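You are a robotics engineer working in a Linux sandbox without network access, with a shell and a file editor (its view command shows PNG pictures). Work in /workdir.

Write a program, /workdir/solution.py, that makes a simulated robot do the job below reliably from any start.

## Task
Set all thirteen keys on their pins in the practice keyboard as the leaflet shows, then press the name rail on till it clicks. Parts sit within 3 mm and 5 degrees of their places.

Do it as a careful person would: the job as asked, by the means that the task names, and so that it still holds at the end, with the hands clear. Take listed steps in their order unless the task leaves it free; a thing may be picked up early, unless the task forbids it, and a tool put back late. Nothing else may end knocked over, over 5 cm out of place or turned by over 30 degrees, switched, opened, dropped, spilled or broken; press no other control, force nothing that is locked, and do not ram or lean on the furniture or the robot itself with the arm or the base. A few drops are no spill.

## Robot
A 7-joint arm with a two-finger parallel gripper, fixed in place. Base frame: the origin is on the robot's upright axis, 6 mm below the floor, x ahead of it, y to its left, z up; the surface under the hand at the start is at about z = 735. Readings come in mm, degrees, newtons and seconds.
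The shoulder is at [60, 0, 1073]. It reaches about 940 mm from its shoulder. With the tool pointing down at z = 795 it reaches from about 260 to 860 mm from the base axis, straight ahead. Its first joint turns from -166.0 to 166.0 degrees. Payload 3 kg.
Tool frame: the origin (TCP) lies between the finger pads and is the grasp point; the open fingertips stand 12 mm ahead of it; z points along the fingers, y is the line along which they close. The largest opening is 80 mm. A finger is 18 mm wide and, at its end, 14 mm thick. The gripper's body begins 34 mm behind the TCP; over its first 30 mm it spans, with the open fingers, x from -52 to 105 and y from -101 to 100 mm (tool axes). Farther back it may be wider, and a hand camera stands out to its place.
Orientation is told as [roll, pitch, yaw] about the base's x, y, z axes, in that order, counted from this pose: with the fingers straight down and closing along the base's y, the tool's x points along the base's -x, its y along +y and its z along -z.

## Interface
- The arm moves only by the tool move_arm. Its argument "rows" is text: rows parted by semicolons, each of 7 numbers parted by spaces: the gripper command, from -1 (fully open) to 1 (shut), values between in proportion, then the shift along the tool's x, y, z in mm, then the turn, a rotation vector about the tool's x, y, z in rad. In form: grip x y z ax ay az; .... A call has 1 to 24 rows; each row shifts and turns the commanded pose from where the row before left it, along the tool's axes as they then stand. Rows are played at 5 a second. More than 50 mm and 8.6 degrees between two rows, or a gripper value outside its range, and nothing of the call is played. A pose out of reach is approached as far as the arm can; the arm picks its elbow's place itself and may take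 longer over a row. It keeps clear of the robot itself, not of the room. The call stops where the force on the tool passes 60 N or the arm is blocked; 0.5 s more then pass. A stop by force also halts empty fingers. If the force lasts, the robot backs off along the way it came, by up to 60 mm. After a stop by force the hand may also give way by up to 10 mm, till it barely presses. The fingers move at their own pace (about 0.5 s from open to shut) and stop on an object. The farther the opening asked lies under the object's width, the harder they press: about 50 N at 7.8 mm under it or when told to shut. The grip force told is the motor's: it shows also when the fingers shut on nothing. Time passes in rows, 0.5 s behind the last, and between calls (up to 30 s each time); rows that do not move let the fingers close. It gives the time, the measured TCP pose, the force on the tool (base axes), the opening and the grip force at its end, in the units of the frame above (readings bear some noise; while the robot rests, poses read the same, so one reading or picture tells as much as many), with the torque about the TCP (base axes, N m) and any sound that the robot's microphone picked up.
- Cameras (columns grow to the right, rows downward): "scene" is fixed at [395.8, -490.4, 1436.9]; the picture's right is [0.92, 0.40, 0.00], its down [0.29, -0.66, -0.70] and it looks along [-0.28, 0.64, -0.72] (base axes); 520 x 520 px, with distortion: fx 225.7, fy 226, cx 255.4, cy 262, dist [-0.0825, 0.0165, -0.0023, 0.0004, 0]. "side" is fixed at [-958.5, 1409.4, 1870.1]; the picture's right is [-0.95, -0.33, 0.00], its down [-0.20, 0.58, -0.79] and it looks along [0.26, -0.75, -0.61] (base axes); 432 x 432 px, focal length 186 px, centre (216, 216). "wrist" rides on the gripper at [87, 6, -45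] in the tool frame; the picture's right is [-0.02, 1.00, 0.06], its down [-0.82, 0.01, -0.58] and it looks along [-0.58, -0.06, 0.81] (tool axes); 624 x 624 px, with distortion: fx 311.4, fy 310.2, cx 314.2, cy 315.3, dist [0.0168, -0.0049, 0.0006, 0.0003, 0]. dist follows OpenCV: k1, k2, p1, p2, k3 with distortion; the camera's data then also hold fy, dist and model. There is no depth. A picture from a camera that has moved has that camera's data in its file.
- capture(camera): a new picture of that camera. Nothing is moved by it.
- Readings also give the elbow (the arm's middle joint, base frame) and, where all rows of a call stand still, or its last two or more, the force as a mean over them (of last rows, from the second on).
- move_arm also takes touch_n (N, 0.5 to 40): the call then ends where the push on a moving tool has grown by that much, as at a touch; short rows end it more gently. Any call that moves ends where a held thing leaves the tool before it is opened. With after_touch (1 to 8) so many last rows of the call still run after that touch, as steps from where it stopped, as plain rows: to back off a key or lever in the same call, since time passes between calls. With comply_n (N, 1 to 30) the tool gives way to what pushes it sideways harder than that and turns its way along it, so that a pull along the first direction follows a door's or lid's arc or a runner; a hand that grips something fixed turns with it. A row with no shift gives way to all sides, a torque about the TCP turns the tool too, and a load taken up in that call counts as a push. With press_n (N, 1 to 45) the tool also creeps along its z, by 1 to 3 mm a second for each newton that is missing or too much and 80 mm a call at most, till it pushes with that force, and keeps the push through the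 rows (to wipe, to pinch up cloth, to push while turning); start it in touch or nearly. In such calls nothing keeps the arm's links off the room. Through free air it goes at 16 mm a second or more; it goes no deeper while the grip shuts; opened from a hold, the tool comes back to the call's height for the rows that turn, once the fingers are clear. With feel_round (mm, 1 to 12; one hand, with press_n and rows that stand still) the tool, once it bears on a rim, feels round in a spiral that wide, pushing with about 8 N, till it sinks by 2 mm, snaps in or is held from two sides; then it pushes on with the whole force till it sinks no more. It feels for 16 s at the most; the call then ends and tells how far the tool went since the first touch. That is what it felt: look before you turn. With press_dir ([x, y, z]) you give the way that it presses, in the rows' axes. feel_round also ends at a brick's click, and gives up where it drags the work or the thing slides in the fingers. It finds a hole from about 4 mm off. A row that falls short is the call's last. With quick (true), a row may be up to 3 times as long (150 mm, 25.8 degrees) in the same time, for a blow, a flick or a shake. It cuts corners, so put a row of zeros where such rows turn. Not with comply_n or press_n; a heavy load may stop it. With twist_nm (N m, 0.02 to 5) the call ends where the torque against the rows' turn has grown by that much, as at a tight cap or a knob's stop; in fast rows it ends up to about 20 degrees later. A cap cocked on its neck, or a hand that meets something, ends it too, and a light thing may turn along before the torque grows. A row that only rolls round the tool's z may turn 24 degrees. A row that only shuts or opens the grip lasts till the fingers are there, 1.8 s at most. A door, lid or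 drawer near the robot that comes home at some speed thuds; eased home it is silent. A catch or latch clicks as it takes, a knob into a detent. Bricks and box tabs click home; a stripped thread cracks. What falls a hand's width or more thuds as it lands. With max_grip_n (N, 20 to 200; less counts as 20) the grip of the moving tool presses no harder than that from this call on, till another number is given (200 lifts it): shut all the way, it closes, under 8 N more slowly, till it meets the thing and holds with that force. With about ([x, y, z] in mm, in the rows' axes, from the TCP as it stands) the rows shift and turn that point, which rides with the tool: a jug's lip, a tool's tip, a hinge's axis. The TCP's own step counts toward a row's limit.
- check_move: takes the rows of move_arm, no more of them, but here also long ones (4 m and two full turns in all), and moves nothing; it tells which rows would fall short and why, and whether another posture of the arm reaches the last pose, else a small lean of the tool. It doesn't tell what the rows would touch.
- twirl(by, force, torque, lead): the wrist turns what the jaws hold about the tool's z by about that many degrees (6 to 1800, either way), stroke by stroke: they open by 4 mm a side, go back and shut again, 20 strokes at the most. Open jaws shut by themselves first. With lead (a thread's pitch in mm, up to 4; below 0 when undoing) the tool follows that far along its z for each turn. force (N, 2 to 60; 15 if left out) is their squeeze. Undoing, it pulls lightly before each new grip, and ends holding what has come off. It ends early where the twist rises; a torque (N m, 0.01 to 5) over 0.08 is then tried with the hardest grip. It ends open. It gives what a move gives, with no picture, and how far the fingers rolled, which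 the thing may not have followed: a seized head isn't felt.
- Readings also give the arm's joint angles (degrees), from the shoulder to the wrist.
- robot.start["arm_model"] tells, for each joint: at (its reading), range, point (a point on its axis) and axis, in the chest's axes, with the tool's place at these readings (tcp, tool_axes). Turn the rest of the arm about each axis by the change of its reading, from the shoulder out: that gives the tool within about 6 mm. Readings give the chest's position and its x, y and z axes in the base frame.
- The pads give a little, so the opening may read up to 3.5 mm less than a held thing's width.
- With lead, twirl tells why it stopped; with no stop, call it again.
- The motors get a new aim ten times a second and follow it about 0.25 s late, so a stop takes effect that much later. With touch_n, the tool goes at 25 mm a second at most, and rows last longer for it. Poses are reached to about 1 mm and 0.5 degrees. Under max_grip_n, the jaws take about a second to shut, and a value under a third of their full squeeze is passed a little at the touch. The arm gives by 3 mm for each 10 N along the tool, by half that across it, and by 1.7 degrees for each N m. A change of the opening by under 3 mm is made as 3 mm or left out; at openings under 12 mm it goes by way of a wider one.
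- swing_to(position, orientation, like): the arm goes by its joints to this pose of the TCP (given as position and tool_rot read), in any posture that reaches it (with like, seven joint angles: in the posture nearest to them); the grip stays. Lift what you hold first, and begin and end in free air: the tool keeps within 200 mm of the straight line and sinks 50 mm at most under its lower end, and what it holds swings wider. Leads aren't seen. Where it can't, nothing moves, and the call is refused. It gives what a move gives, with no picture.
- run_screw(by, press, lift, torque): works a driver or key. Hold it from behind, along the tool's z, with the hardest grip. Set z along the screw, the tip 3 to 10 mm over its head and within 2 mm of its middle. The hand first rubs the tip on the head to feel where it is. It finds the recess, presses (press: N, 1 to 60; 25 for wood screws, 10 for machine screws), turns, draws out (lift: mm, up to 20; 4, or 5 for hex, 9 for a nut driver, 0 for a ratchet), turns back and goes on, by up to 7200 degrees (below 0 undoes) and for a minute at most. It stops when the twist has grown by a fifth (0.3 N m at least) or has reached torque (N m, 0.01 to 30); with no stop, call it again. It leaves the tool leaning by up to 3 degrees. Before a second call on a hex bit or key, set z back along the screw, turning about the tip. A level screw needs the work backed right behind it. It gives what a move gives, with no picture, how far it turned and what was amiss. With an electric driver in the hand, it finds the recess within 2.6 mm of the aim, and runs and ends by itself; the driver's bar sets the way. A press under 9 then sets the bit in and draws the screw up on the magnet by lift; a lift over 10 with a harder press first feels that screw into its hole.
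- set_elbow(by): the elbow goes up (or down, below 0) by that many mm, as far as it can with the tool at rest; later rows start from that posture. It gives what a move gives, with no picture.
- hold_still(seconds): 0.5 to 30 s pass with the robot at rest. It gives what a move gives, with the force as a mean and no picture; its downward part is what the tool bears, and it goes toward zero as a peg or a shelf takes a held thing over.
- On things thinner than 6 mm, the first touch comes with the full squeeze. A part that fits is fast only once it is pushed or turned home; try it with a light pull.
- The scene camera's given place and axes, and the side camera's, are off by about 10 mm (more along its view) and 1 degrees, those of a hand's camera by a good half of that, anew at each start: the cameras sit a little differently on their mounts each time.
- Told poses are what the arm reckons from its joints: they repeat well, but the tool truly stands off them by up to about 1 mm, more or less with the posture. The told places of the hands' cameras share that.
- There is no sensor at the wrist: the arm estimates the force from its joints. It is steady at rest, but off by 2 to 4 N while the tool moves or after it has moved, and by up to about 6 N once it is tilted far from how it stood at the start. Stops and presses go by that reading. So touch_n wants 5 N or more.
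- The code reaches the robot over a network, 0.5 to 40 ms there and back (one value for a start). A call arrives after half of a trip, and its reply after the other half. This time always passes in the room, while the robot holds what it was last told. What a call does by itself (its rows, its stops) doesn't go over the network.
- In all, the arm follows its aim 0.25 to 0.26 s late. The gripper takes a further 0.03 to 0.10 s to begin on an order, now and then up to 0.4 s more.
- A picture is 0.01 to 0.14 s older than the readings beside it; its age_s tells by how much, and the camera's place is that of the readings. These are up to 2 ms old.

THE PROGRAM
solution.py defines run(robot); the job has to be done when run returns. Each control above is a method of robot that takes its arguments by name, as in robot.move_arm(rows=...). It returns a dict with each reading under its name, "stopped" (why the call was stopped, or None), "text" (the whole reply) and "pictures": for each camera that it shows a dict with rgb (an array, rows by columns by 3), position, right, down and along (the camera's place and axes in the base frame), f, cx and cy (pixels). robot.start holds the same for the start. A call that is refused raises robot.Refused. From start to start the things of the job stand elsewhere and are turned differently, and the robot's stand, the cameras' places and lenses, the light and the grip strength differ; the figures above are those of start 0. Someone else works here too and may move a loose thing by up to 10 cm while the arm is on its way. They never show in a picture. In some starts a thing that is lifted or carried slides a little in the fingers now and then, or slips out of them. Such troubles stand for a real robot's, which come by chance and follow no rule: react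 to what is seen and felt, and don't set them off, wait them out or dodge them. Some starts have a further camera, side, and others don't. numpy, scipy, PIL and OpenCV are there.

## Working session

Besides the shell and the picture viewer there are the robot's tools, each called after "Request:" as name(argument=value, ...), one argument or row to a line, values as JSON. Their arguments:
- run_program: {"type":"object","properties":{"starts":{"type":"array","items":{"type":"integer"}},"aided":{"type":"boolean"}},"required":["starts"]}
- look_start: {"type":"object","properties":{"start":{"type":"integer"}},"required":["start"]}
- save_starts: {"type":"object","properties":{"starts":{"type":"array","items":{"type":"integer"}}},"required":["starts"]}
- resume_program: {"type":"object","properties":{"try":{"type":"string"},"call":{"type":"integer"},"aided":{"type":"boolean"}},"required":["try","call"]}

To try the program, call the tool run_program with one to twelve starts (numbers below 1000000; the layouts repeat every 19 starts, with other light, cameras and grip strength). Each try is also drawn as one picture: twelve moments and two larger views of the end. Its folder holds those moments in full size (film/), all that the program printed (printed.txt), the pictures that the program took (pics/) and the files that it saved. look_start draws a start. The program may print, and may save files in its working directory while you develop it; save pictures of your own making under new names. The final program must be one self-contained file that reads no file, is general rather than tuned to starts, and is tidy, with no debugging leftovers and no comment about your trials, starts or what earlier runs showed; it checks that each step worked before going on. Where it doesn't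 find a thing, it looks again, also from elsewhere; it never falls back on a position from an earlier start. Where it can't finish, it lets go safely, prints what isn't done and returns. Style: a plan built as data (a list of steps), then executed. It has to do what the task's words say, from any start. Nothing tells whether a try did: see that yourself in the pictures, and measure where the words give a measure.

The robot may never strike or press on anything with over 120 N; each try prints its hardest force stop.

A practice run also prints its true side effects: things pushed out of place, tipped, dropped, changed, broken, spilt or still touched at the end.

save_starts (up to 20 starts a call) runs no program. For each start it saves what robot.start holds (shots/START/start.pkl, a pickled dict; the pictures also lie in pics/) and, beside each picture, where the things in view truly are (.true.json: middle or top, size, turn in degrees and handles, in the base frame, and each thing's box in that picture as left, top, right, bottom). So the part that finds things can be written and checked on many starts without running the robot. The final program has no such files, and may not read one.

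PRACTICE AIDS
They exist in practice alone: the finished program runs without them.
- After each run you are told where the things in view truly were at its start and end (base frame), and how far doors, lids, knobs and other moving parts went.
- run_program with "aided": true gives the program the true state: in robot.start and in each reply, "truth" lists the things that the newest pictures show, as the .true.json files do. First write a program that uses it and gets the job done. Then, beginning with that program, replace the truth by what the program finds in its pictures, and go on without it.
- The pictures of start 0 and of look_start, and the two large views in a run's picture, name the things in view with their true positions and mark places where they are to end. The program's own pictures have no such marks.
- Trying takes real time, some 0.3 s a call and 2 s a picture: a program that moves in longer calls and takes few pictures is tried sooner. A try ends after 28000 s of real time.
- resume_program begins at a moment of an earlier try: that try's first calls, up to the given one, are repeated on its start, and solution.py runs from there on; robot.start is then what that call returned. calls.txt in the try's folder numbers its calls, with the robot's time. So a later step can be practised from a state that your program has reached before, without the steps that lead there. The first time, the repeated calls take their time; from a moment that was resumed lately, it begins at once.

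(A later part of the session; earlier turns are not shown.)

```bash
cd /workdir && cat src/a_geo.py src/b_kit.py src/c_view.py
```

```text
"""Assembles the practice keyboard: thirteen keys on their pins, then the name rail.

Every thing is a model made of boxes, which is fitted to the edges in the wrist
camera's pictures. Lengths are in mm, angles in degrees, poses are 4x4 matrices.
"""
import collections
import functools
import itertools
import re

import cv2
import numpy as np
from scipy.optimize import least_squares, linear_sum_assignment
from scipy.spatial.transform import Rotation

UP = np.array([0.0, 0.0, 1.0])


# ---------------------------------------------------------------- poses

def pose(axes=np.eye(3), place=(0, 0, 0)):
    T = np.eye(4)
    T[:3, :3], T[:3, 3] = axes, place
    return T


def shift(x=0.0, y=0.0, z=0.0):
    return pose(place=(x, y, z))


def turn(x=0.0, y=0.0, z=0.0):
    """The pose turned by this rotation vector."""
    return pose(cv2.Rodrigues(np.radians([x, y, z]))[0])


def twist(v):
    return shift(*v[:3]) @ turn(*v[3:6])


def twist_of(T):
    return np.r_[T[:3, 3], Rotation.from_matrix(T[:3, :3]).as_rotvec(degrees=True)]


def inverse(T):
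    return pose(T[:3, :3].T, -T[:3, 3] @ T[:3, :3])


def apply(T, points):
    return np.asarray(points) @ T[:3, :3].T + T[:3, 3]


def unit(v):
    return v / (np.linalg.norm(v, axis=-1, keepdims=True) + 1e-12)


def heading(v):
    return float(np.degrees(np.arctan2(v[1], v[0])))


def wrap(angle):
    return (angle + 180.0) % 360.0 - 180.0


def angle_between(a, b):
    return float(np.degrees(np.arccos(np.clip(unit(a) @ unit(b), -1, 1))))


def raised(T, height):
    return shift(z=height) @ T


def spaced(low, high, step):
    """The middles of equal pieces, none longer than step, of a span."""
    count = max(1, int(np.ceil((high - low) / step)))
    return low + (np.arange(count) + 0.5) * (high - low) / count


def lattice(*axes):
    return np.stack(np.meshgrid(*axes, indexing="ij"), -1).reshape(-1, len(axes))


# ---------------------------------------------------------------- shapes

class Shape:
    """Painted boxes (paint, x0, x1, y0, y1, z0, z1) with level discs (paint, x, y, z, radius)."""

    def __init__(self, boxes, discs=(), scale=1.0):
        self.paints = [box[0] for box in boxes]
        spans = scale * np.array([box[1:] for box in boxes], float).reshape(-1, 3, 2)
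        self.low, self.high = spans.min(2), spans.max(2)
        self.discs = [(paint, scale * np.array(at), scale * r) for paint, *at, r in discs]
        self.corners = np.concatenate([lattice(*span) for span in spans])
        self.least, self.most = self.low.min(0), self.high.max(0)
        self.size = self.most - self.least
        self._edges = {}

    def paint_at(self, points):
        """A number for the paint of the box round each point, -1 in the air."""
        inside = ((points[:, None] > self.low) & (points[:, None] < self.high)).all(2)
        numbers = np.array([self.paints.index(paint) for paint in self.paints])
        return np.where(inside.any(1), numbers[inside.argmax(1)], -1)

    def edges(self, step):
        """Points along all that shows as an edge: places, directions and the edge's number."""
        if step not in self._edges:
            runs = [run for box, paint in enumerate(self.paints) if paint != "peg"
                    for run in self._box_edges(box, step)]
            for _, middle, radius in self.discs:
                a = spaced(0, 2 * np.pi, min(step / radius / 2, 0.8))
                out = np.c_[np.cos(a), np.sin(a), 0 * a]
                runs.append((middle + radius * out, np.cross(UP, out)))
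            places, ways = (np.concatenate(column) for column in zip(*runs))
            numbers = np.repeat(np.arange(len(runs)), [len(run[0]) for run in runs])
            self._edges[step] = places, ways, numbers
        return self._edges[step]

    def _box_edges(self, box, step):
        low, high = self.low[box], self.high[box]
        for axis, i, j in itertools.product(range(3), (0, 1), (0, 1)):
            way, u, v = np.roll(np.eye(3), -axis, 0)
            along = spaced(low[axis], high[axis], min(step, (high - low)[axis] / 2.9))
            places = np.outer(along, way) + u * (low, high)[i] + v * (low, high)[j]
            around = np.array([self.paint_at(places + 0.05 * (a * u + b * v))
                               for a in (-1, 1) for b in (-1, 1)])
            filled = (around >= 0).sum(0)
            mixed = np.where(around >= 0, around, 99).min(0) != around.max(0)
            on_top = places[:, 2] == high[2]
            shows = (filled % 2 == 1) | ((filled == 2) & mixed & on_top)
            if self.paints[box] == "cap":  # a cap flares towards its foot; the box is its top face
                shows &= on_top
            if (high - low)[axis] > 4 and shows.any():
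                yield places[shows], np.tile(way, (shows.sum(), 1))

    def distance(self, points):
        """How far each point is from the shape, below 0 inside it."""
        out = np.maximum(self.low - points[:, None], points[:, None] - self.high)
        return (np.linalg.norm(np.maximum(out, 0), axis=2) + np.minimum(out.max(2), 0)).min(1)

    def hides(self, eye, points, grown):
        """Which points the shape, grown by so much, hides from the eye."""
        ray = points - eye
        ray = np.where(np.abs(ray) < 1e-6, 1e-6, ray).T[:, None]
        a = (self.low - grown - eye).T[:, :, None] / ray
        b = (self.high + grown - eye).T[:, :, None] / ray
        enters, leaves = np.minimum(a, b).max(0), np.maximum(a, b).min(0)
        return ((enters < leaves) & (enters < 1) & (leaves > 0)).any(0)


class Body:
    """A named shape at a pose."""

    def __init__(self, name, shape, T):
        self.name, self.shape, self.T = name, shape, T

    def at(self, T):
        return Body(self.name, self.shape, T)

    @property
    def place(self):
        return self.T[:3, 3]

    @property
    def corners(self):
        return apply(self.T, self.shape.corners)

    def core(self, count=12):
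        """Points strung through the inside of each box."""
        return apply(self.T, np.linspace(self.shape.low + 5, self.shape.high - 5, count).reshape(-1, 3))

    def distance(self, points):
        return self.shape.distance(apply(inverse(self.T), points))

    def hides(self, eye, points, grown=-0.05):
        back = inverse(self.T)
        return self.shape.hides(apply(back, eye), apply(back, points), grown)


def joined(bodies):
    """One shape for bodies that stand square to each other."""
    boxes, discs = [], []
    for body in bodies:
        spans = np.stack([apply(body.T, body.shape.low), apply(body.T, body.shape.high)], 2)
        boxes += [(paint, *span.ravel()) for paint, span in zip(body.shape.paints, spans)]
        discs += [(paint, *apply(body.T, middle), radius) for paint, middle, radius in body.shape.discs]
    return Shape(boxes, discs)


# ---------------------------------------------------------------- the kit, at a key pitch of 23.5

PITCH = 23.5
NATURALS = ["C", "D", "E", "F", "G", "A", "B", "high C"]
SHARPS = ["C sharp", "D sharp", "F sharp", "G sharp", "A sharp"]
HEAD_X = (np.arange(8) - 3.5) * PITCH
TAIL_X = [-86.82, -58.75, -30.68, -16.89, 10.04, 36.96, 63.89, 82.25]
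TAIL_WIDTH = [13.37] * 3 + [12.23] * 4 + [22.5]
SHARP_X = [-72.78, -44.72, -3.43, 23.5, 50.43]
DOT_ROW_Y, DOT_ROW_Z = -128.5, 32.2
DOT_COLOURS = np.array([(215, 45, 60), (235, 150, 45), (235, 215, 50), (65, 175, 80),
                        (60, 200, 195), (45, 105, 210), (150, 75, 205), (215, 45, 60)], float)
BOARD_THICKNESS = 9.0


def frame_shape(scale):
    boxes = [("case", -115, 115, -138, 138, 0, 12),
             ("case", -115, -95, -138, 138, 12, 55), ("case", 95, 115, -138, 138, 12, 55),
             ("case", -95, 95, -138, -119.3, 12, 32), ("case", -95, 95, 127.3, 138, 12, 55),
             ("felt", -95, 95, -110, -32.2, 12, 23.9), ("floor", -95, 95, -32.2, 105.7, 12, 20.8),
             ("felt", -95, 95, 105.7, 122, 12, 30)]
    for x, y in [(x, -1) for x in TAIL_X] + [(x, 32) for x in SHARP_X]:
        boxes.append(("red", x - 5.05, x + 5.05, y - 5.05, y + 5.05, 20.8, 29.5))
    boxes += [("peg", x - 4, x + 4, 40, 48, 55, 70) for x in (-105, 105)]
    return Shape(boxes, [("dot", x, DOT_ROW_Y, DOT_ROW_Z, 7.03) for x in HEAD_X], scale)


def natural_shape(number, scale):
    middle = TAIL_X[number] - HEAD_X[number]
    left, right = middle - TAIL_WIDTH[number] / 2, middle + TAIL_WIDTH[number] / 2
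    boxes = [("ivory", -11.25, 11.25, -120, -70, -11, 11), ("ivory", left, right, -70, 28, -11, 11),
             ("wood", left, right, 28, 120, -11, 11)]
    return Shape(boxes, [("dot", 0, -103.9, 11.2, 8.8), ("lead", middle, 108, 11.2, 3.9)], scale)


def sharp_shape(scale):
    boxes = [("brown", -6, 6, -94, 94, -17, 5), ("cap", -5.25, 5.25, -90, -0.3, 5, 16.9)]
    return Shape(boxes, [("lead", 0, 82, 5.2, 3.9)], scale)


def part_shapes(scale):
    """All parts have their length along y and their top towards z; the rail's name faces x."""
    shapes = {name: natural_shape(number, scale) for number, name in enumerate(NATURALS)}
    shapes["sharp"] = sharp_shape(scale)
    shapes["rail"] = Shape([("mahogany", -11, 11, -115, 115, -14, 14)], scale=scale)
    return shapes


def seat_of(place, scale):
    """The pose in the frame of the part that belongs at this place."""
    if place in NATURALS:
        return shift(*scale * np.array([HEAD_X[NATURALS.index(place)], 4, 41]))
    if place in SHARPS:
        return shift(*scale * np.array([SHARP_X[SHARPS.index(place)], 30, 47]))
    return shift(0, 43.5 * scale, 69 * scale) @ turn(z=-90)


# ---------------------------------------------------------------- the hand

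FINGERTIP = 12.0
POINTING_DOWN = turn(y=180)


@functools.lru_cache(None)
def hand_shape(opening, camera=None):
    """What of the hand blocks the camera's view; given the camera's place, all that can bump."""
    boxes = [("palm", -12, 12, -104, 104, -60, -34)]
    for side in (-1, 1):
        for half, inner, outer, near, far in ((9, 0, 14.5, -5, FINGERTIP), (9.5, 7, 19, -10, -5),
                                              (10, 10, 23, -15, -10), (11, 11, 27, -34, -15)):
            boxes.append(("finger", -half, half, side * (opening / 2 + inner),
                          side * (opening / 2 + outer), near, far))
    if camera:
        x, y, z = camera
        boxes += [("palm", -25, 25, -104, 104, -50, -32), ("palm", -34, 34, -105, 105, -125, -50),
                  ("camera", 34, x + 24, y - 33, y + 33, -125, max(z + 10, -32)),
                  ("plug", -55, -34, -27, 27, -125, -56), ("wrist", -55, 55, -55, 55, -290, -125)]
    return Shape(boxes)


# ---------------------------------------------------------------- pictures

def read_image(image, pixels):
    """The image's values at pixel places, given in an array of any shape."""
    flat = pixels.reshape(-1, 2).astype(np.float32)
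    rows = np.resize(flat, (len(flat) // 256 + 1, 256, 2))
    values = cv2.remap(image, rows, None, cv2.INTER_LINEAR, borderMode=cv2.BORDER_REPLICATE)
    return values.reshape(-1, 3)[:len(flat)].reshape(*pixels.shape[:-1], 3)


class Mount:
    """How a camera truly sits against its told pose."""

    def __init__(self):
        self.error = np.eye(4)


class View:
    """A picture with its camera. covers are the bodies at the hand that block the view."""

    def __init__(self, picture, mount, tool=None, covers=()):
        axes = np.c_[picture["right"], picture["down"], picture["along"]]
        self.told = pose(Rotation.from_matrix(axes).as_matrix(), picture["position"])
        self.mount, self.tool, self.covers = mount, tool, list(covers)
        self.focal = np.array([picture["f"], picture.get("fy", picture["f"])], float)
        self.centre = np.array([picture["cx"], picture["cy"]], float) - 0.5
        self.lens = np.array(picture.get("dist", np.zeros(5)), float)
        self.image = np.asarray(picture["rgb"], np.float32)

    @property
    def T(self):
        return self.told @ self.mount.error

    @property
    def eye(self):
        return self.T[:3, 3]

    def project(self, points):
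        local = apply(inverse(self.T), points)
        depth = np.maximum(local[..., 2], 1e-3)
        x, y = np.clip(local[..., 0] / depth, -2, 2), np.clip(local[..., 1] / depth, -2, 2)
        k1, k2, p1, p2, k3 = self.lens[:5]
        r = np.minimum(x * x + y * y, 4)
        gain = 1 + r * (k1 + r * (k2 + r * k3))
        bent = np.stack([x * gain + 2 * p1 * x * y + p2 * (r + 2 * x * x),
                         y * gain + 2 * p2 * x * y + p1 * (r + 2 * y * y)], -1)
        return bent * self.focal + self.centre

    def rays(self, pixels):
        bent = (np.reshape(pixels, (-1, 1, 2)) - self.centre) / self.focal
        flat = cv2.undistortPoints(bent, np.eye(3), self.lens)[:, 0]
        return unit(np.c_[flat, np.ones(len(flat))]) @ self.T[:3, :3].T

    def frames(self, pixels, border=4):
        return ((pixels > border) & (pixels < np.array(self.image.shape[1::-1]) - 1 - border)).all(-1)

    def sees(self, points, bodies=()):
        """Which points lie in the picture, hidden neither by the hand nor by these bodies."""
        seen, eye = self.frames(self.project(points)), self.eye
        for body in self.covers:
            seen[seen] = ~body.hides(eye, points[seen], grown=1.5)
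        for body in bodies:
            seen[seen] = ~body.hides(eye, points[seen])
        return seen

    def colours(self, points):
        return read_image(self.image, self.project(points))

    def edge_normals(self, places, ways):
        pixels = self.project(places)
        along = unit(self.project(places + 0.5 * ways) - pixels)
        return pixels, along[..., ::-1] * [-1, 1]

    def nearest_edges(self, pixels, normals, reach):
        """For each pixel the way along its normal to a clear edge, and how clear that is (0 to 1)."""
        steps = np.arange(-np.ceil(reach.max()) - 2, np.ceil(reach.max()) + 2.1, 0.5)
        line = pixels[:, None] + steps[:, None] * normals[:, None]
        side = (normals[:, ::-1] * [-1, 1])[:, None]
        profile = sum(read_image(self.image, line + k * side) for k in (-2, -1, 0, 1, 2)) / 5
        slope = profile[:, 4:] + profile[:, 3:-1] - profile[:, 1:-3] - profile[:, :-4]
        slope, steps = np.linalg.norm(slope, axis=2), steps[3:-3]
        before, peak, after = slope[:, :-2], slope[:, 1:-1], slope[:, 2:]
        contrast = peak / (30 + np.linalg.norm(profile[:, 3:-3], axis=2))
        clear = contrast ** 2 / (contrast ** 2 + 0.2 ** 2) * ((peak >= before) & (peak > after))
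        near = np.maximum(1 - (steps / (reach[:, None] + 0.5)) ** 2, 0)
        pick = np.arange(len(pixels)), (clear * contrast ** 0.3 * near ** 2).argmax(1)
        fine = 0.25 * (after - before)[pick] / np.maximum((2 * peak - before - after)[pick], 1e-6)
        return steps[pick[1]] + np.clip(fine, -0.25, 0.25), clear[pick] * (near[pick] > 0)
```

```bash
cd /workdir && cat src/j_plan.py
```

```text
# ---------------------------------------------------------------- planning grips

# Seated keys leave no room for the fingers, so a key is held by its top and falls the last bit.
KEY_DEPTH, RAIL_DEPTH = 5.5, 13.0
MARGIN = 1.5

Grip = collections.namedtuple("Grip", "T width depth cost")  # T is the tool's pose on the part
Move = collections.namedtuple("Move", "part grip tool opening goal")


def grip_on(shape, roll, y, depth, pitch, side, cost):
    """A grip over one long face, with the camera towards the head (side 1) or the tail (-1).

    Gives None where the pads would meet a step of the part.
    """
    boxes = (shape.corners @ turn(y=roll)[:3, :3]).reshape(-1, 8, 3)
    low, high, sections = boxes.min(1), boxes.max(1), []
    for end in (y - 11 - abs(pitch) / 10, y + 11 + abs(pitch) / 10):
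        here = (low[:, 1] < end) & (end <= high[:, 1])
        if not here.any():
            return None
        top = high[here, 2].max()
        here &= high[:, 2] > top - depth
        sections.append((low[here, 0].min(), high[here, 0].max(), top))
    if not np.allclose(*sections):
        return None
    left, right, top = sections[0]
    height = top - depth + FINGERTIP * np.cos(np.radians(pitch)) + 9 * abs(np.sin(np.radians(pitch)))
    T = turn(y=roll) @ shift((left + right) / 2, y, height) @ turn(x=pitch) @ turn(z=90 * side)
    return Grip(T @ POINTING_DOWN, right - left, depth, cost)


def grips_along(part, depths, places, best, sides=(1, -1)):
    """Grips at these places along the part; the place best, the first depth and side are preferred."""
    return [grip_on(part.shape, upper_roll(part), y, depth, pitch, side,
                    abs(y - best) / 20 + 0.15 * abs(pitch) + 2 * sides.index(side) + 2 * depths.index(depth))
            for y, depth, pitch, side in itertools.product(places, depths, (0, 15, -15, 30, -30), sides)]


def grips_at_ends(part, roll, ends):
    """Slanted grips, with which a part can both lie and stand on its other end."""
    return [grip_on(part.shape, roll, end * (part.shape.most[1] - 22), depth, -end * pitch, end,
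                    (part.name != "rail") * 2 * (1 - end) + abs(pitch - 45) / 10 + (20 - depth) / 4)
            for end, depth, pitch in itertools.product(ends, (18, 15, 12, 9), (45, 35))]


def touches_on(part):
    """Grips of no width: the shut fingertips just over the part's upper face."""
    grips = [grip_on(part.shape, upper_roll(part), y, 1, 0, 1, abs(y) / 20) for y in range(-80, 81, 20)]
    return [grip._replace(T=grip.T @ shift(z=-4) @ turn(z=spin), width=0)
            for grip in grips if grip for spin in (90, -90, 0, 180)]


def backed_off(tool, distance):
    """The tool, drawn back as nearly upwards as its fingers allow."""
    return pose(place=distance * unit(UP - tool[2, 1] * tool[:3, 1])) @ tool


class Planner:
    """Chooses where to take hold of a part and where to put it."""

    def __init__(self, arm, bench):
        self.arm, self.bench = arm, bench
        self.camera, self.room_at = tuple(np.round(bench.eye.told[:3, 3])), None

    def hand(self, tool, opening=80):
        return Body("hand", hand_shape(round(opening, 1), self.camera), tool)

    def clearance(self, tool, opening, obstacles):
        """How near the hand comes to the obstacles."""
        hand = self.hand(tool, opening)
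        corners, nearest = hand.corners, 100.0
        for body in obstacles:
            points = apply(body.T, np.r_[body.shape.corners, body.shape.edges(4)[0]])
            points = points[(np.linalg.norm(points - tool[:3, 3], axis=1) < 190)
                            & (points[:, 2] > corners[:, 2].min() - 5)]
            if len(points):
                nearest = min(nearest, hand.distance(points).min(), body.distance(corners).min())
        return nearest

    def overhang(self, tool):
        """A cost for reaching out over the back of the board, where the leaflet stands."""
        corners = apply(inverse(self.bench.layout), self.hand(tool).corners)
        return max((corners[:, 1] - 0.15 * corners[:, 2]).max() - 160, 0) / 8

    def hidden(self, part, tool, obstacles):
        """The share of the part that the obstacles hide from the camera."""
        eye, points = apply(tool, self.camera), part.core(5) + 5 * UP
        return np.any([body.hides(eye, points) for body in obstacles], axis=0).mean()

    def travel_height(self, goal, held=None):
        """A height for the tool at which it clears everything on its way; held is in the tool's frame."""
        corners = np.concatenate([body.corners for body in (self.hand(np.eye(4)), held) if body])
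        return self.bench.ceiling + 30 - min((corners @ T[2, :3]).min() for T in (self.arm.aim, goal))

    def allows(self, tool, grip, obstacles):
        """Whether the hand can come down to this pose and open there."""
        return (self.clearance(tool, grip.width + 8, obstacles) > MARGIN
                and self.hand(tool).corners[:, 2].min() > self.bench.level + MARGIN
                and self.arm.reaches(tool, raised(tool, 90)))

    def takes(self, part, grips, obstacles):
        """The grips that the hand can get at, best first, as moves without a goal."""
        face = part.T @ turn(y=upper_roll(part))
        lean = 0 if stands(part) else np.degrees(np.arctan2(face[2, 0], face[2, 2]))
        ways = ([(1, 4.5), (1, 2.5)] if abs(lean) < 5
                else [(0, 4.5), (0, 2.5), (0.5, 4.5), (0.5, 8), (1, 4.5), (1, 8), (1, 12)])
        floor = part.corners[:, 2].min() + MARGIN
        grips = sorted(filter(None, grips), key=lambda grip: grip.cost + self.overhang(part.T @ grip.T)
                       + 6 * self.hidden(part, raised(part.T @ grip.T, 20), obstacles))
        for grip in grips:
            if self.clearance(part.T @ grip.T, grip.width + 4, [part]) < MARGIN:
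                continue
            for righted, gap in ways:
                tool, opening = part.T @ turn(y=righted * lean) @ grip.T, grip.width + 2 * gap
                if (self.hand(tool, opening).corners[:, 2].min() > floor
                        and self.arm.reaches(tool, backed_off(tool, 50))
                        and all(self.clearance(backed_off(tool, distance), opening, [part, *obstacles]) > MARGIN
                                for distance in (0, 12, 30))):
                    yield Move(part, grip, tool, opening, None)
                    break

    def move(self, part, grips, goals, obstacles, suits=lambda placed: True):
        """The first of the grips and goals that go together, or None."""
        suited = functools.lru_cache(None)(lambda number: bool(suits(part.at(goals[number]))))
        for take in itertools.islice(self.takes(part, grips, obstacles), 30):
            for number, goal in enumerate(goals):
                tool, plays = goal @ take.grip.T, (-4, 4) if stands(part.at(goal)) else (0,)
                if (self.overhang(tool) < 5
                        and all(self.allows(tool @ turn(y=play), take.grip, obstacles) for play in plays)
                        and suited(number)):
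                    return take._replace(goal=goal)
        return None

    def seating(self, part, place, obstacles):
        """A move that takes the part straight to just above its seat, or None."""
        if stands(part) or upper_roll(part) != 0:
            return None
        seat = self.bench.seat(place)
        if place == "rail":  # it is held off its middle, so that the camera sees one end
            grips = [grip for side in (1, -1) for grip in grips_along(
                part, [RAIL_DEPTH, 8], -side * np.arange(45, 90, 10), -side * 45, [side])]
            goals = [seat, seat @ turn(z=180)]
        else:
            grips = grips_along(part, [KEY_DEPTH], range(-100, 61, 10), -40)
            goals = [raised(seat, KEY_DEPTH + MARGIN + 0.2 + extra) for extra in (0, 1, 2, 3)]
        return self.move(part, grips, goals, obstacles)

    def spots(self, part, lying):
        """Poses for the part on bare board, turned from this way of lying; the handiest first."""
        rest, options = -part.at(lying).corners[:, 2].min(), []
        for x, y, angle in itertools.product(range(-420, 421, 20), range(-220, 41, 20), range(-150, 181, 30)):
            T = self.bench.layout @ shift(x, y, rest) @ turn(z=angle) @ lying
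            room = self.room_at(part.at(T).core(5)).min()
            if room > 14:
                radius = np.hypot(*(T[:2, 3] - self.arm.shoulder[:2]))
                options.append((abs(radius - 530) / 40 - min(room, 70) / 12 + abs(angle) / 90
                                + np.linalg.norm(T[:3, 3] - part.place) / 300, x, y, angle, T))
        chosen = []
        for _, x, y, angle, T in sorted(options, key=lambda option: option[0]):
            if len(chosen) < 60 and all(angle != a or np.hypot(x - u, y - v) > 50 for u, v, a, _ in chosen):
                chosen.append((x, y, angle, T))
        return [T for *_, T in chosen]

    def laying(self, part, place, obstacles):
        """A move that lays the part flat on bare board, where it can go on from to its place."""
        if stands(part):
            roll, grips = 0, grips_at_ends(part, 0, [np.sign(part.T[2, 1])])
        else:
            roll, grips = upper_roll(part), grips_along(part, [14, 9, KEY_DEPTH], range(-100, 101, 10), -20)
        onward = self.standing if roll else self.seating
        return self.move(part, grips, self.spots(part, turn(y=-roll)), obstacles,
                         lambda laid: place is None or onward(laid, place, obstacles))

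    def standing(self, part, place, obstacles):
        """A move that stands a part on end that lies on its side or top, so that it can be laid top up."""
        if place is None or stands(part) or upper_roll(part) == 0:
            return None
        for end in (1, -1):
            move = self.move(part, grips_at_ends(part, upper_roll(part), [end]), self.spots(part, turn(x=90 * end)),
                             obstacles, lambda stood: self.laying(stood, place, obstacles))
            if move and self.overhang(move.tool) < 5:
                return move
        return None

    def clearing(self, part, place, obstacles):
        """A move that takes away a neighbour which keeps the hand from the part."""
        for other in sorted(self.bench.loose, key=lambda other: other.distance(part.core()).min()):
            if (other is not part and other.distance(part.core()).min() < 60
                    and self.laying(part, place, [body for body in obstacles if body is not other])
                    and (move := self.laying(other, None, self.bench.others(other)))):
                return move
        return None

    def dragging(self, part, place, obstacles):
        """A move that draws the part lengthwise out of a lane too narrow for the fingers."""
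        goals = []
        for end in (1, -1):
            way = unit(end * part.T[:3, 1] * [1, 1, 0])
            for distance in range(20, 181, 20):
                drawn = part.at(pose(place=distance * way) @ part.T)
                x, y, _ = apply(inverse(self.bench.layout), drawn.place + part.shape.most[1] * way)
                if overlaps(drawn, obstacles) or abs(x) > 460 or not -250 < y < 140:
                    break
                goals.append((abs(distance - 100), drawn.T))
        goals = [T for _, T in sorted(goals, key=lambda goal: goal[0])]
        return None if stands(part) or self.bench.in_frame(part) else self.move(
            part, touches_on(part), goals, obstacles, lambda drawn: self.laying(drawn, place, obstacles))

    def preparing(self, part, place):
        """A move that brings a part which cannot be seated as it lies nearer to that."""
        self.room_at = self.bench.bare_board()
        for way in (self.standing, self.laying, self.clearing, self.dragging):
            move = way(part, place, self.bench.others(part))
            if move:
                return move
        raise Setback(f"no way to take hold of {part.name}")
```

```bash
cd /workdir && cat src/k_job.py
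```

```text
# ---------------------------------------------------------------- the job

HOVER = 30.0  # above its seat, a part clears the keyboard at this height
PIN_HEIGHT = 17.5  # and the pins at this one
KEY_NUDGES = [(0, 0), (0, 0), (0.6, 0), (-0.6, 0), (0, 0.9), (0, -0.9)]
RAIL_NUDGES = [(0, 0), (0, -1.2), (0, 1.2), (1.2, 0), (-1.2, 0), (0, -2.2), (0, 2.2)]
SEATED = (2, 2.8, 2.5, 2, 4, 1.5)  # limits for a part's misfit
ON_ITS_PINS = (2.6, 2.8, 10, 3.5, 4, 1.5)
ATTEMPTS = 16


class Job:
    """The steps of the plan, and the handling that they share."""

    def __init__(self, robot):
        self.arm = Arm(robot)
        self.eye = Eye(self.arm)
        self.bench = self.planner = None
        self.move = self.held = None  # the move under way, and its part in the tool's frame
        self.trouble_at = None

    # ---- handling

    def travel(self, tool):
        self.arm.travel(tool, self.planner.travel_height(tool, self.held), 35 if self.held else 45)
        return self.eye.shoot()

    def holds(self):
        return -4.5 < self.arm.opening - self.move.grip.width < 2

    def turned(self):
        """How far the held part has turned between the pads."""
        return abs(twist_of(self.held.T @ self.move.grip.T)[4])

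    def approach(self, move):
        """Comes down over the part, looking on the way. Gives the tool's pose on it, or None if it lies otherwise."""
        arm, part, name = self.arm, move.part, move.part.name
        on_part, self.trouble_at = inverse(part.T) @ move.tool, part.place
        arm.asked = 80
        view = self.travel(arm.eased(raised(move.tool, 95)))
        if not self.bench.track(part, [view]):
            raise Setback(f"{name} is no longer where it was")
        if name in NATURALS and part.T[2, 2] > 0.8:
            self.bench.identify([part], [view])
        if part.name != name or np.linalg.norm((part.T @ on_part - move.tool)[:3, 3]) > 3:
            return None
        arm.set_opening(move.opening)
        arm.slide(backed_off(part.T @ on_part, 45 if stands(part) else move.grip.depth + 16))
        in_sight = self.planner.hidden(part, arm.aim, self.bench.others(part)) < 0.4
        if in_sight and not self.bench.track(part, [self.eye.shoot()]):
            raise Setback(f"{name} is no longer where it was")
        return part.T @ on_part

    def pick(self, move):
        """Lifts the part. Gives False where it does not lie as planned for."""
        arm, part, tool = self.arm, move.part, self.approach(move)
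        if tool is None:
            return False
        if not arm.feel(tool, pace=5, touch=7):
            raise Setback(f"the hand met something beside {part.name}")
        arm.set_opening(0)
        self.move = move
        if not self.holds():
            raise Setback(f"the fingers did not close on {part.name}")
        self.bench.loose.remove(part)
        self.held = part.at(inverse(move.grip.T))
        arm.slide(backed_off(arm.aim, 30), pace=10, rest=0)
        return True

    def drag(self, move):
        """Draws the part over the board under the shut fingertips."""
        arm, part, way = self.arm, move.part, pose(place=move.goal[:3, 3] - move.part.place)
        tool = self.approach(move._replace(opening=0))
        if tool is not None:
            arm.feel(raised(tool, -8), pace=2)
            arm.play([arm.aim] * 5 + arm.straight(arm.aim, way @ arm.aim, 10), press_n=8)
            arm.ease_off()
            part.T, arm.asked = way @ part.T, 80
            self.bench.search_round(part.place)

    def find_held(self, views):
        if not self.holds():
            raise Setback(f"{self.held.name} has slipped out")
        return find_in_fingers(self.held, views, self.bench.keyboard)

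    def glance_at_held(self, view):
        """Finds how the part sits in the fingers now. Gives False where the pictures do not tell.

        Edges behind the part can pass for its own, so a slide must also show from higher up.
        """
        held, sureness = self.find_held([view])
        if sureness < LIKELY or differ(held, self.held, 2.5):
            self.arm.slide(self.arm.eased(raised(self.arm.aim, 40)), pace=20)
            held, sureness = self.find_held([view, self.eye.shoot()])
        seen = sureness > (LIKELY if differ(held, self.held, 2.5) else POSSIBLE)
        if seen:
            self.held = held
        return seen

    def tool_for(self, T):
        """The tool's pose that has the held part at this pose."""
        return T @ inverse(self.held.T)

    def let_go(self):
        """Opens the fingers and rises. The part then counts as loose where it was let go."""
        part = self.move.part
        part.T = self.arm.pose @ self.held.T
        self.bench.loose.append(part)
        self.held, self.trouble_at = None, part.place
        self.arm.set_opening(self.move.grip.width + 8)
        self.arm.slide(backed_off(self.arm.aim, 45), pace=15, rest=0)

    def put_down(self, goal):
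        """Sets the held part down. One that has turned too far for the arm rights itself as it lands."""
        arm, floor = self.arm, self.held.at(goal).corners[:, 2].min()
        balanced = stands(self.held.at(goal)) and self.held.name != "rail"  # finer than a picture can tell

        def landing():
            tool = self.tool_for(goal)
            if not balanced and self.planner.allows(tool, self.move.grip, self.bench.others()):
                return tool
            if stands(self.held.at(goal)) and self.turned() > 1.5:
                raise Setback(f"{self.held.name} has turned in the fingers")
            return goal @ self.move.grip.T

        def above(gap):
            tool = landing()
            return raised(tool, floor + gap - self.held.at(tool @ self.held.T).corners[:, 2].min())

        self.glance_at_held(self.travel(above(60)))
        arm.slide(above(12), pace=20)
        self.glance_at_held(self.eye.shoot())
        arm.feel(above(8), raised(landing(), -1), pace=2)
        self.let_go()

    def sight_seat(self, view):
        """Measures the held part and the frame in one picture."""
        if not self.glance_at_held(view):
            raise Setback(f"{self.held.name} is not to be made out in the fingers")
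        if not self.bench.track_frame(view, [self.held.at(view.tool @ self.held.T)]):
            self.bench.find_frame_again()
            return False
        return True

    def lies_level(self, seat, height):
        """Whether a picture shows the held part level, and no higher than this above the seat."""
        held, sureness = self.find_held([self.eye.shoot()])
        miss = twist_of(inverse(seat) @ self.arm.pose @ held.T)
        return sureness > LIKELY and miss[2] < height and abs(miss[3]) < 2

    def insert(self, place):
        """Lowers the held part onto its pins or pegs and lets go."""
        bench, arm = self.bench, self.arm
        release = inverse(bench.seat(place)) @ self.move.goal
        way_round = shift(z=-release[2, 3]) @ release
        arm.clicked = False
        aside = 0.25 if place == "high C" else 0.9 if place in NATURALS else 0.0

        def tool_at(height, x=0.0, y=0.0):
            return self.tool_for(bench.seat(place) @ shift(x, y, height) @ way_round)

        if not any(self.sight_seat(self.travel(tool_at(75))) for _ in range(3)):
            raise Setback("the key frame is not to be made out")
        unhindered = None  # the part on the tool before a descent on which nothing was felt
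        for x, y in RAIL_NUDGES if place == "rail" else KEY_NUDGES:
            arm.slide(tool_at(HOVER, x + aside, y), pace=20, rest=2)
            if not self.sight_seat(self.eye.shoot()):
                raise Setback("the key frame has moved")
            if self.turned() > 10:
                raise Setback(f"{place} has turned in the fingers")
            tips = apply(inverse(self.held.T), lattice([-9, 9], [0], [FINGERTIP]))
            planned = apply(self.move.grip.T, lattice([-9, 9], [0], [FINGERTIP]))
            height = release[2, 3] + (place != "rail") * (planned[:, 2].min() - tips[:, 2].min())
            free = arm.feel(tool_at(HOVER - 3, x + aside, y), tool_at(PIN_HEIGHT + 2, x + aside, y),
                            tool_at(PIN_HEIGHT, x, y), tool_at(height, x, y), pace=3, touch=10)
            proven = free and unhindered and not differ(unhindered, self.held, 1.5)
            if proven or self.lies_level(bench.seat(place) @ way_round, max(height + 2.5, 6)):
                return self.let_go()
            unhindered = free and self.held
            arm.slide(raised(arm.aim, HOVER), pace=10)
        raise Setback(f"{place} does not go onto its pins")

    def press(self, part, y, forces):
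        """Presses with the shut fingers on a part in the frame, this far along it, harder till it clicks."""
        arm = self.arm
        spot = apply(part.T, [part.shape.discs[-1][1][0] if part.shape.discs else 0, y, part.shape.most[2]])
        tools = [pose(place=spot + FINGERTIP * UP) @ turn(z=heading(part.T[:, 0]) + flip) @ POINTING_DOWN
                 for flip in (0, 180)]
        tool = min(tools, key=lambda tool: abs(arm.to_polar(tool)[3] - 30))
        arm.asked = 0
        arm.travel(raised(tool, 10), self.planner.travel_height(tool))
        arm.feel(raised(tool, -10), pace=2)
        for force in forces:
            arm.play([], rest=10, press_n=force)
            if arm.clicked:
                break
        arm.ease_off()

    def keyboard_views(self, x):
        """Two pictures of the keyboard from either side of this x, with the frame fitted anew."""
        bench, views = self.bench, []
        self.arm.asked = 80
        riders = [(part, inverse(bench.frame.T) @ part.T) for part in bench.loose if bench.in_frame(part)]
        for aside in (-55, 55, -55, 55, -55, 55):
            tool = bench.frame.T @ shift(x + 0.6 * aside, -25, 155) @ turn(z=90 + aside / 4) @ POINTING_DOWN
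            views.append(self.travel(self.arm.eased(tool)))
            if not bench.track_frame(views[-1], bench.loose):
                bench.find_frame_again()
                views = []
            for part, T in riders:
                part.T = bench.frame.T @ T
            if len(views) == 2:
                return views
        raise Setback("the key frame is not to be made out")

    def misfit(self, place, part, views):
        """Fits a part in the frame anew. Gives its pose against its seat as a twist, or None."""
        bench = self.bench
        seat = bench.seat(place) @ turn(z=180 * (place == "rail" and part.T[:3, 0] @ bench.seat(place)[:3, 0] < 0))
        guesses = [part.at(seat @ shift(z=z) @ turn(x=tilt))
                   for z, tilt in ((0, 0), (4, 0), (4, 2), (4, -2), (7, 0), (10, 4), (10, -4), (15, 0))]
        found, sureness = best_fit(guesses + [part], views, bench.others(part),
                                   (2, 1.5, 1, 0.7), (1, 2, 3, 2, 0.4, 0.5), favour=1.2)
        if sureness < LIKELY or place in SHARPS and max(cap_brightness(found, views)) > 0.9 * bench.grey:
            return None
        part.T = found.T
        return twist_of(inverse(seat) @ found.T)

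    def accept(self, place, part, views):
        """Counts a loose part as fitted if the views show it on its seat. Gives its misfit."""
        miss = self.misfit(place, part, views)
        if miss is not None and (np.abs(miss) < (ON_ITS_PINS if place == "rail" else SEATED)).all():
            self.bench.loose.remove(part)
            self.bench.fitted[place], part.T = part, seat_of(place, self.bench.scale)
        return miss

    def settle(self, place, part):
        """Checks that a part that was let go sits on its seat, and helps it down if it hangs."""
        x = seat_of(place, self.bench.scale)[0, 3]
        miss = self.accept(place, part, self.keyboard_views(x))
        if place not in self.bench.fitted and miss is not None and (np.abs(miss) < ON_ITS_PINS).all():
            self.press(part, -5, [10])
            self.accept(place, part, self.keyboard_views(x))
        return place in self.bench.fitted

    def recheck(self, place, views):
        """Looks whether a fitted part still sits on its seat. Gives its misfit."""
        part = self.bench.fitted.pop(place)
        part.T = self.bench.seat(place)
        self.bench.loose.append(part)
        return self.accept(place, part, views)

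    def recover(self, afresh):
        """After a setback: puts back what is held, backs off and looks how things lie, there or all afresh."""
        arm, bench = self.arm, self.bench
        if self.held and self.holds():
            self.put_down(self.move.goal if stands(self.move.part) else self.move.part.T)
        else:
            if self.held:
                self.held, self.trouble_at = None, arm.pose[:3, 3]
            arm.set_opening(arm.opening + 6)
            arm.slide(arm.eased(raised(arm.aim, 60)), pace=15)
        if afresh:
            bench.loose = list(filter(stands, bench.loose))
        if self.trouble_at is not None:
            bench.search_round(self.trouble_at)
        self.survey()

    def advance(self, place):
        """Does the next move that brings a part nearer to this place."""
        bench, name = self.bench, "sharp" if place in SHARPS else place
        parts = [part for part in bench.loose if part.name == name]
        if not parts:
            raise Setback(f"{name} is not to be seen")
        if any(np.linalg.norm(part.place - bench.seat(place)[:3, 3]) < 12 and self.settle(place, part)
               for part in parts):
            return
        strays = [part for part in bench.loose if bench.in_frame(part)]
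        if strays:
            parts = [max(strays, key=lambda part: part.place[2])]
            place = place if len(strays) == 1 and parts[0].name == name else None
        moves = [move for part in parts
                 if place and (move := self.planner.seating(part, place, bench.others(part)))]
        if moves:
            move = min(moves, key=lambda move: move.grip.cost)
            if self.pick(move):
                self.insert(place)
                if not self.settle(place, move.part):
                    raise Setback(f"{place} has not come to rest on its seat")
        else:
            move = self.planner.preparing(parts[0], place)
            if not move.grip.width:
                self.drag(move)
            elif self.pick(move):
                self.put_down(move.goal)
                if upper_roll(move.part) and not stands(move.part):  # on its side, a key lies aslant
                    bench.search_round(move.part.place)

    # ---- steps

    def measure(self):
        self.bench = Bench(self.eye)
        self.planner = Planner(self.arm, self.bench)

    def survey(self):
        self.bench.survey()

    def seat(self, place):
        """Works at a place till the pictures show its part seated there."""
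        setbacks = 0
        for _ in range(ATTEMPTS):
            try:
                if setbacks:
                    self.recover(afresh=setbacks % 3 == 0)
                self.advance(place)
                setbacks = 0
            except Setback as setback:
                print(f"{place}: {setback}")
                setbacks += 1
            if place in self.bench.fitted:
                return
        raise Setback(f"{place} could not be seated")

    def check_keys(self):
        """Looks over all keys, and seats again any that has been disturbed."""
        for side in (-1, 1):
            views = self.keyboard_views(45 * side)
            for place in NATURALS + SHARPS:
                if seat_of(place, 1)[0, 3] * side > 0:
                    self.recheck(place, views)
        for place in NATURALS + SHARPS:
            if place not in self.bench.fitted:
                self.bench.search_round(self.bench.frame.place)
                self.seat(place)

    def press_rail(self):
        """Presses along the rail till it has clicked and is seen to be down at both ends."""
        for y in (0, -100, 100, 0, -50, 50):
            self.press(self.bench.fitted["rail"].at(self.bench.seat("rail")), y * self.bench.scale, [20, 32, 45])
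            miss = self.recheck("rail", self.keyboard_views(0))
            if "rail" not in self.bench.fitted:
                self.seat("rail")
            elif self.arm.clicked and miss[2] + 2 * abs(miss[3]) < 1.4:
                return
        raise Setback("the rail has not clicked home")

    def withdraw(self):
        """Sets down what may still be held, and lifts the hand clear."""
        arm = self.arm
        if self.held and self.holds():
            try:
                self.put_down(self.move.goal if stands(self.move.part) else self.move.part.T)
            except Setback:
                arm.feel(raised(arm.aim, self.bench.level + FINGERTIP - arm.aim[2, 3]), touch=8)
                arm.set_opening(arm.opening + 8)
        arm.play(arm.straight(arm.aim, arm.eased(raised(arm.aim, max(TABLE_GUESS + 250 - arm.aim[2, 3], 0)))))


# The leaflet's order: the naturals from the left, the two sharps, the three sharps, the rail.
PLAN = [("measure",), ("survey",),
        *[("seat", key) for key in NATURALS + SHARPS],
        ("check_keys",), ("seat", "rail"), ("press_rail",)]


def run(robot):
    job = Job(robot)
    for number, (action, *arguments) in enumerate(PLAN):
        try:
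            getattr(job, action)(*arguments)
        except Exception as trouble:
            print(f"Stopped: {trouble}. Not done:", "; ".join(" ".join(step) for step in PLAN[number:]))
            break
    job.withdraw()
```

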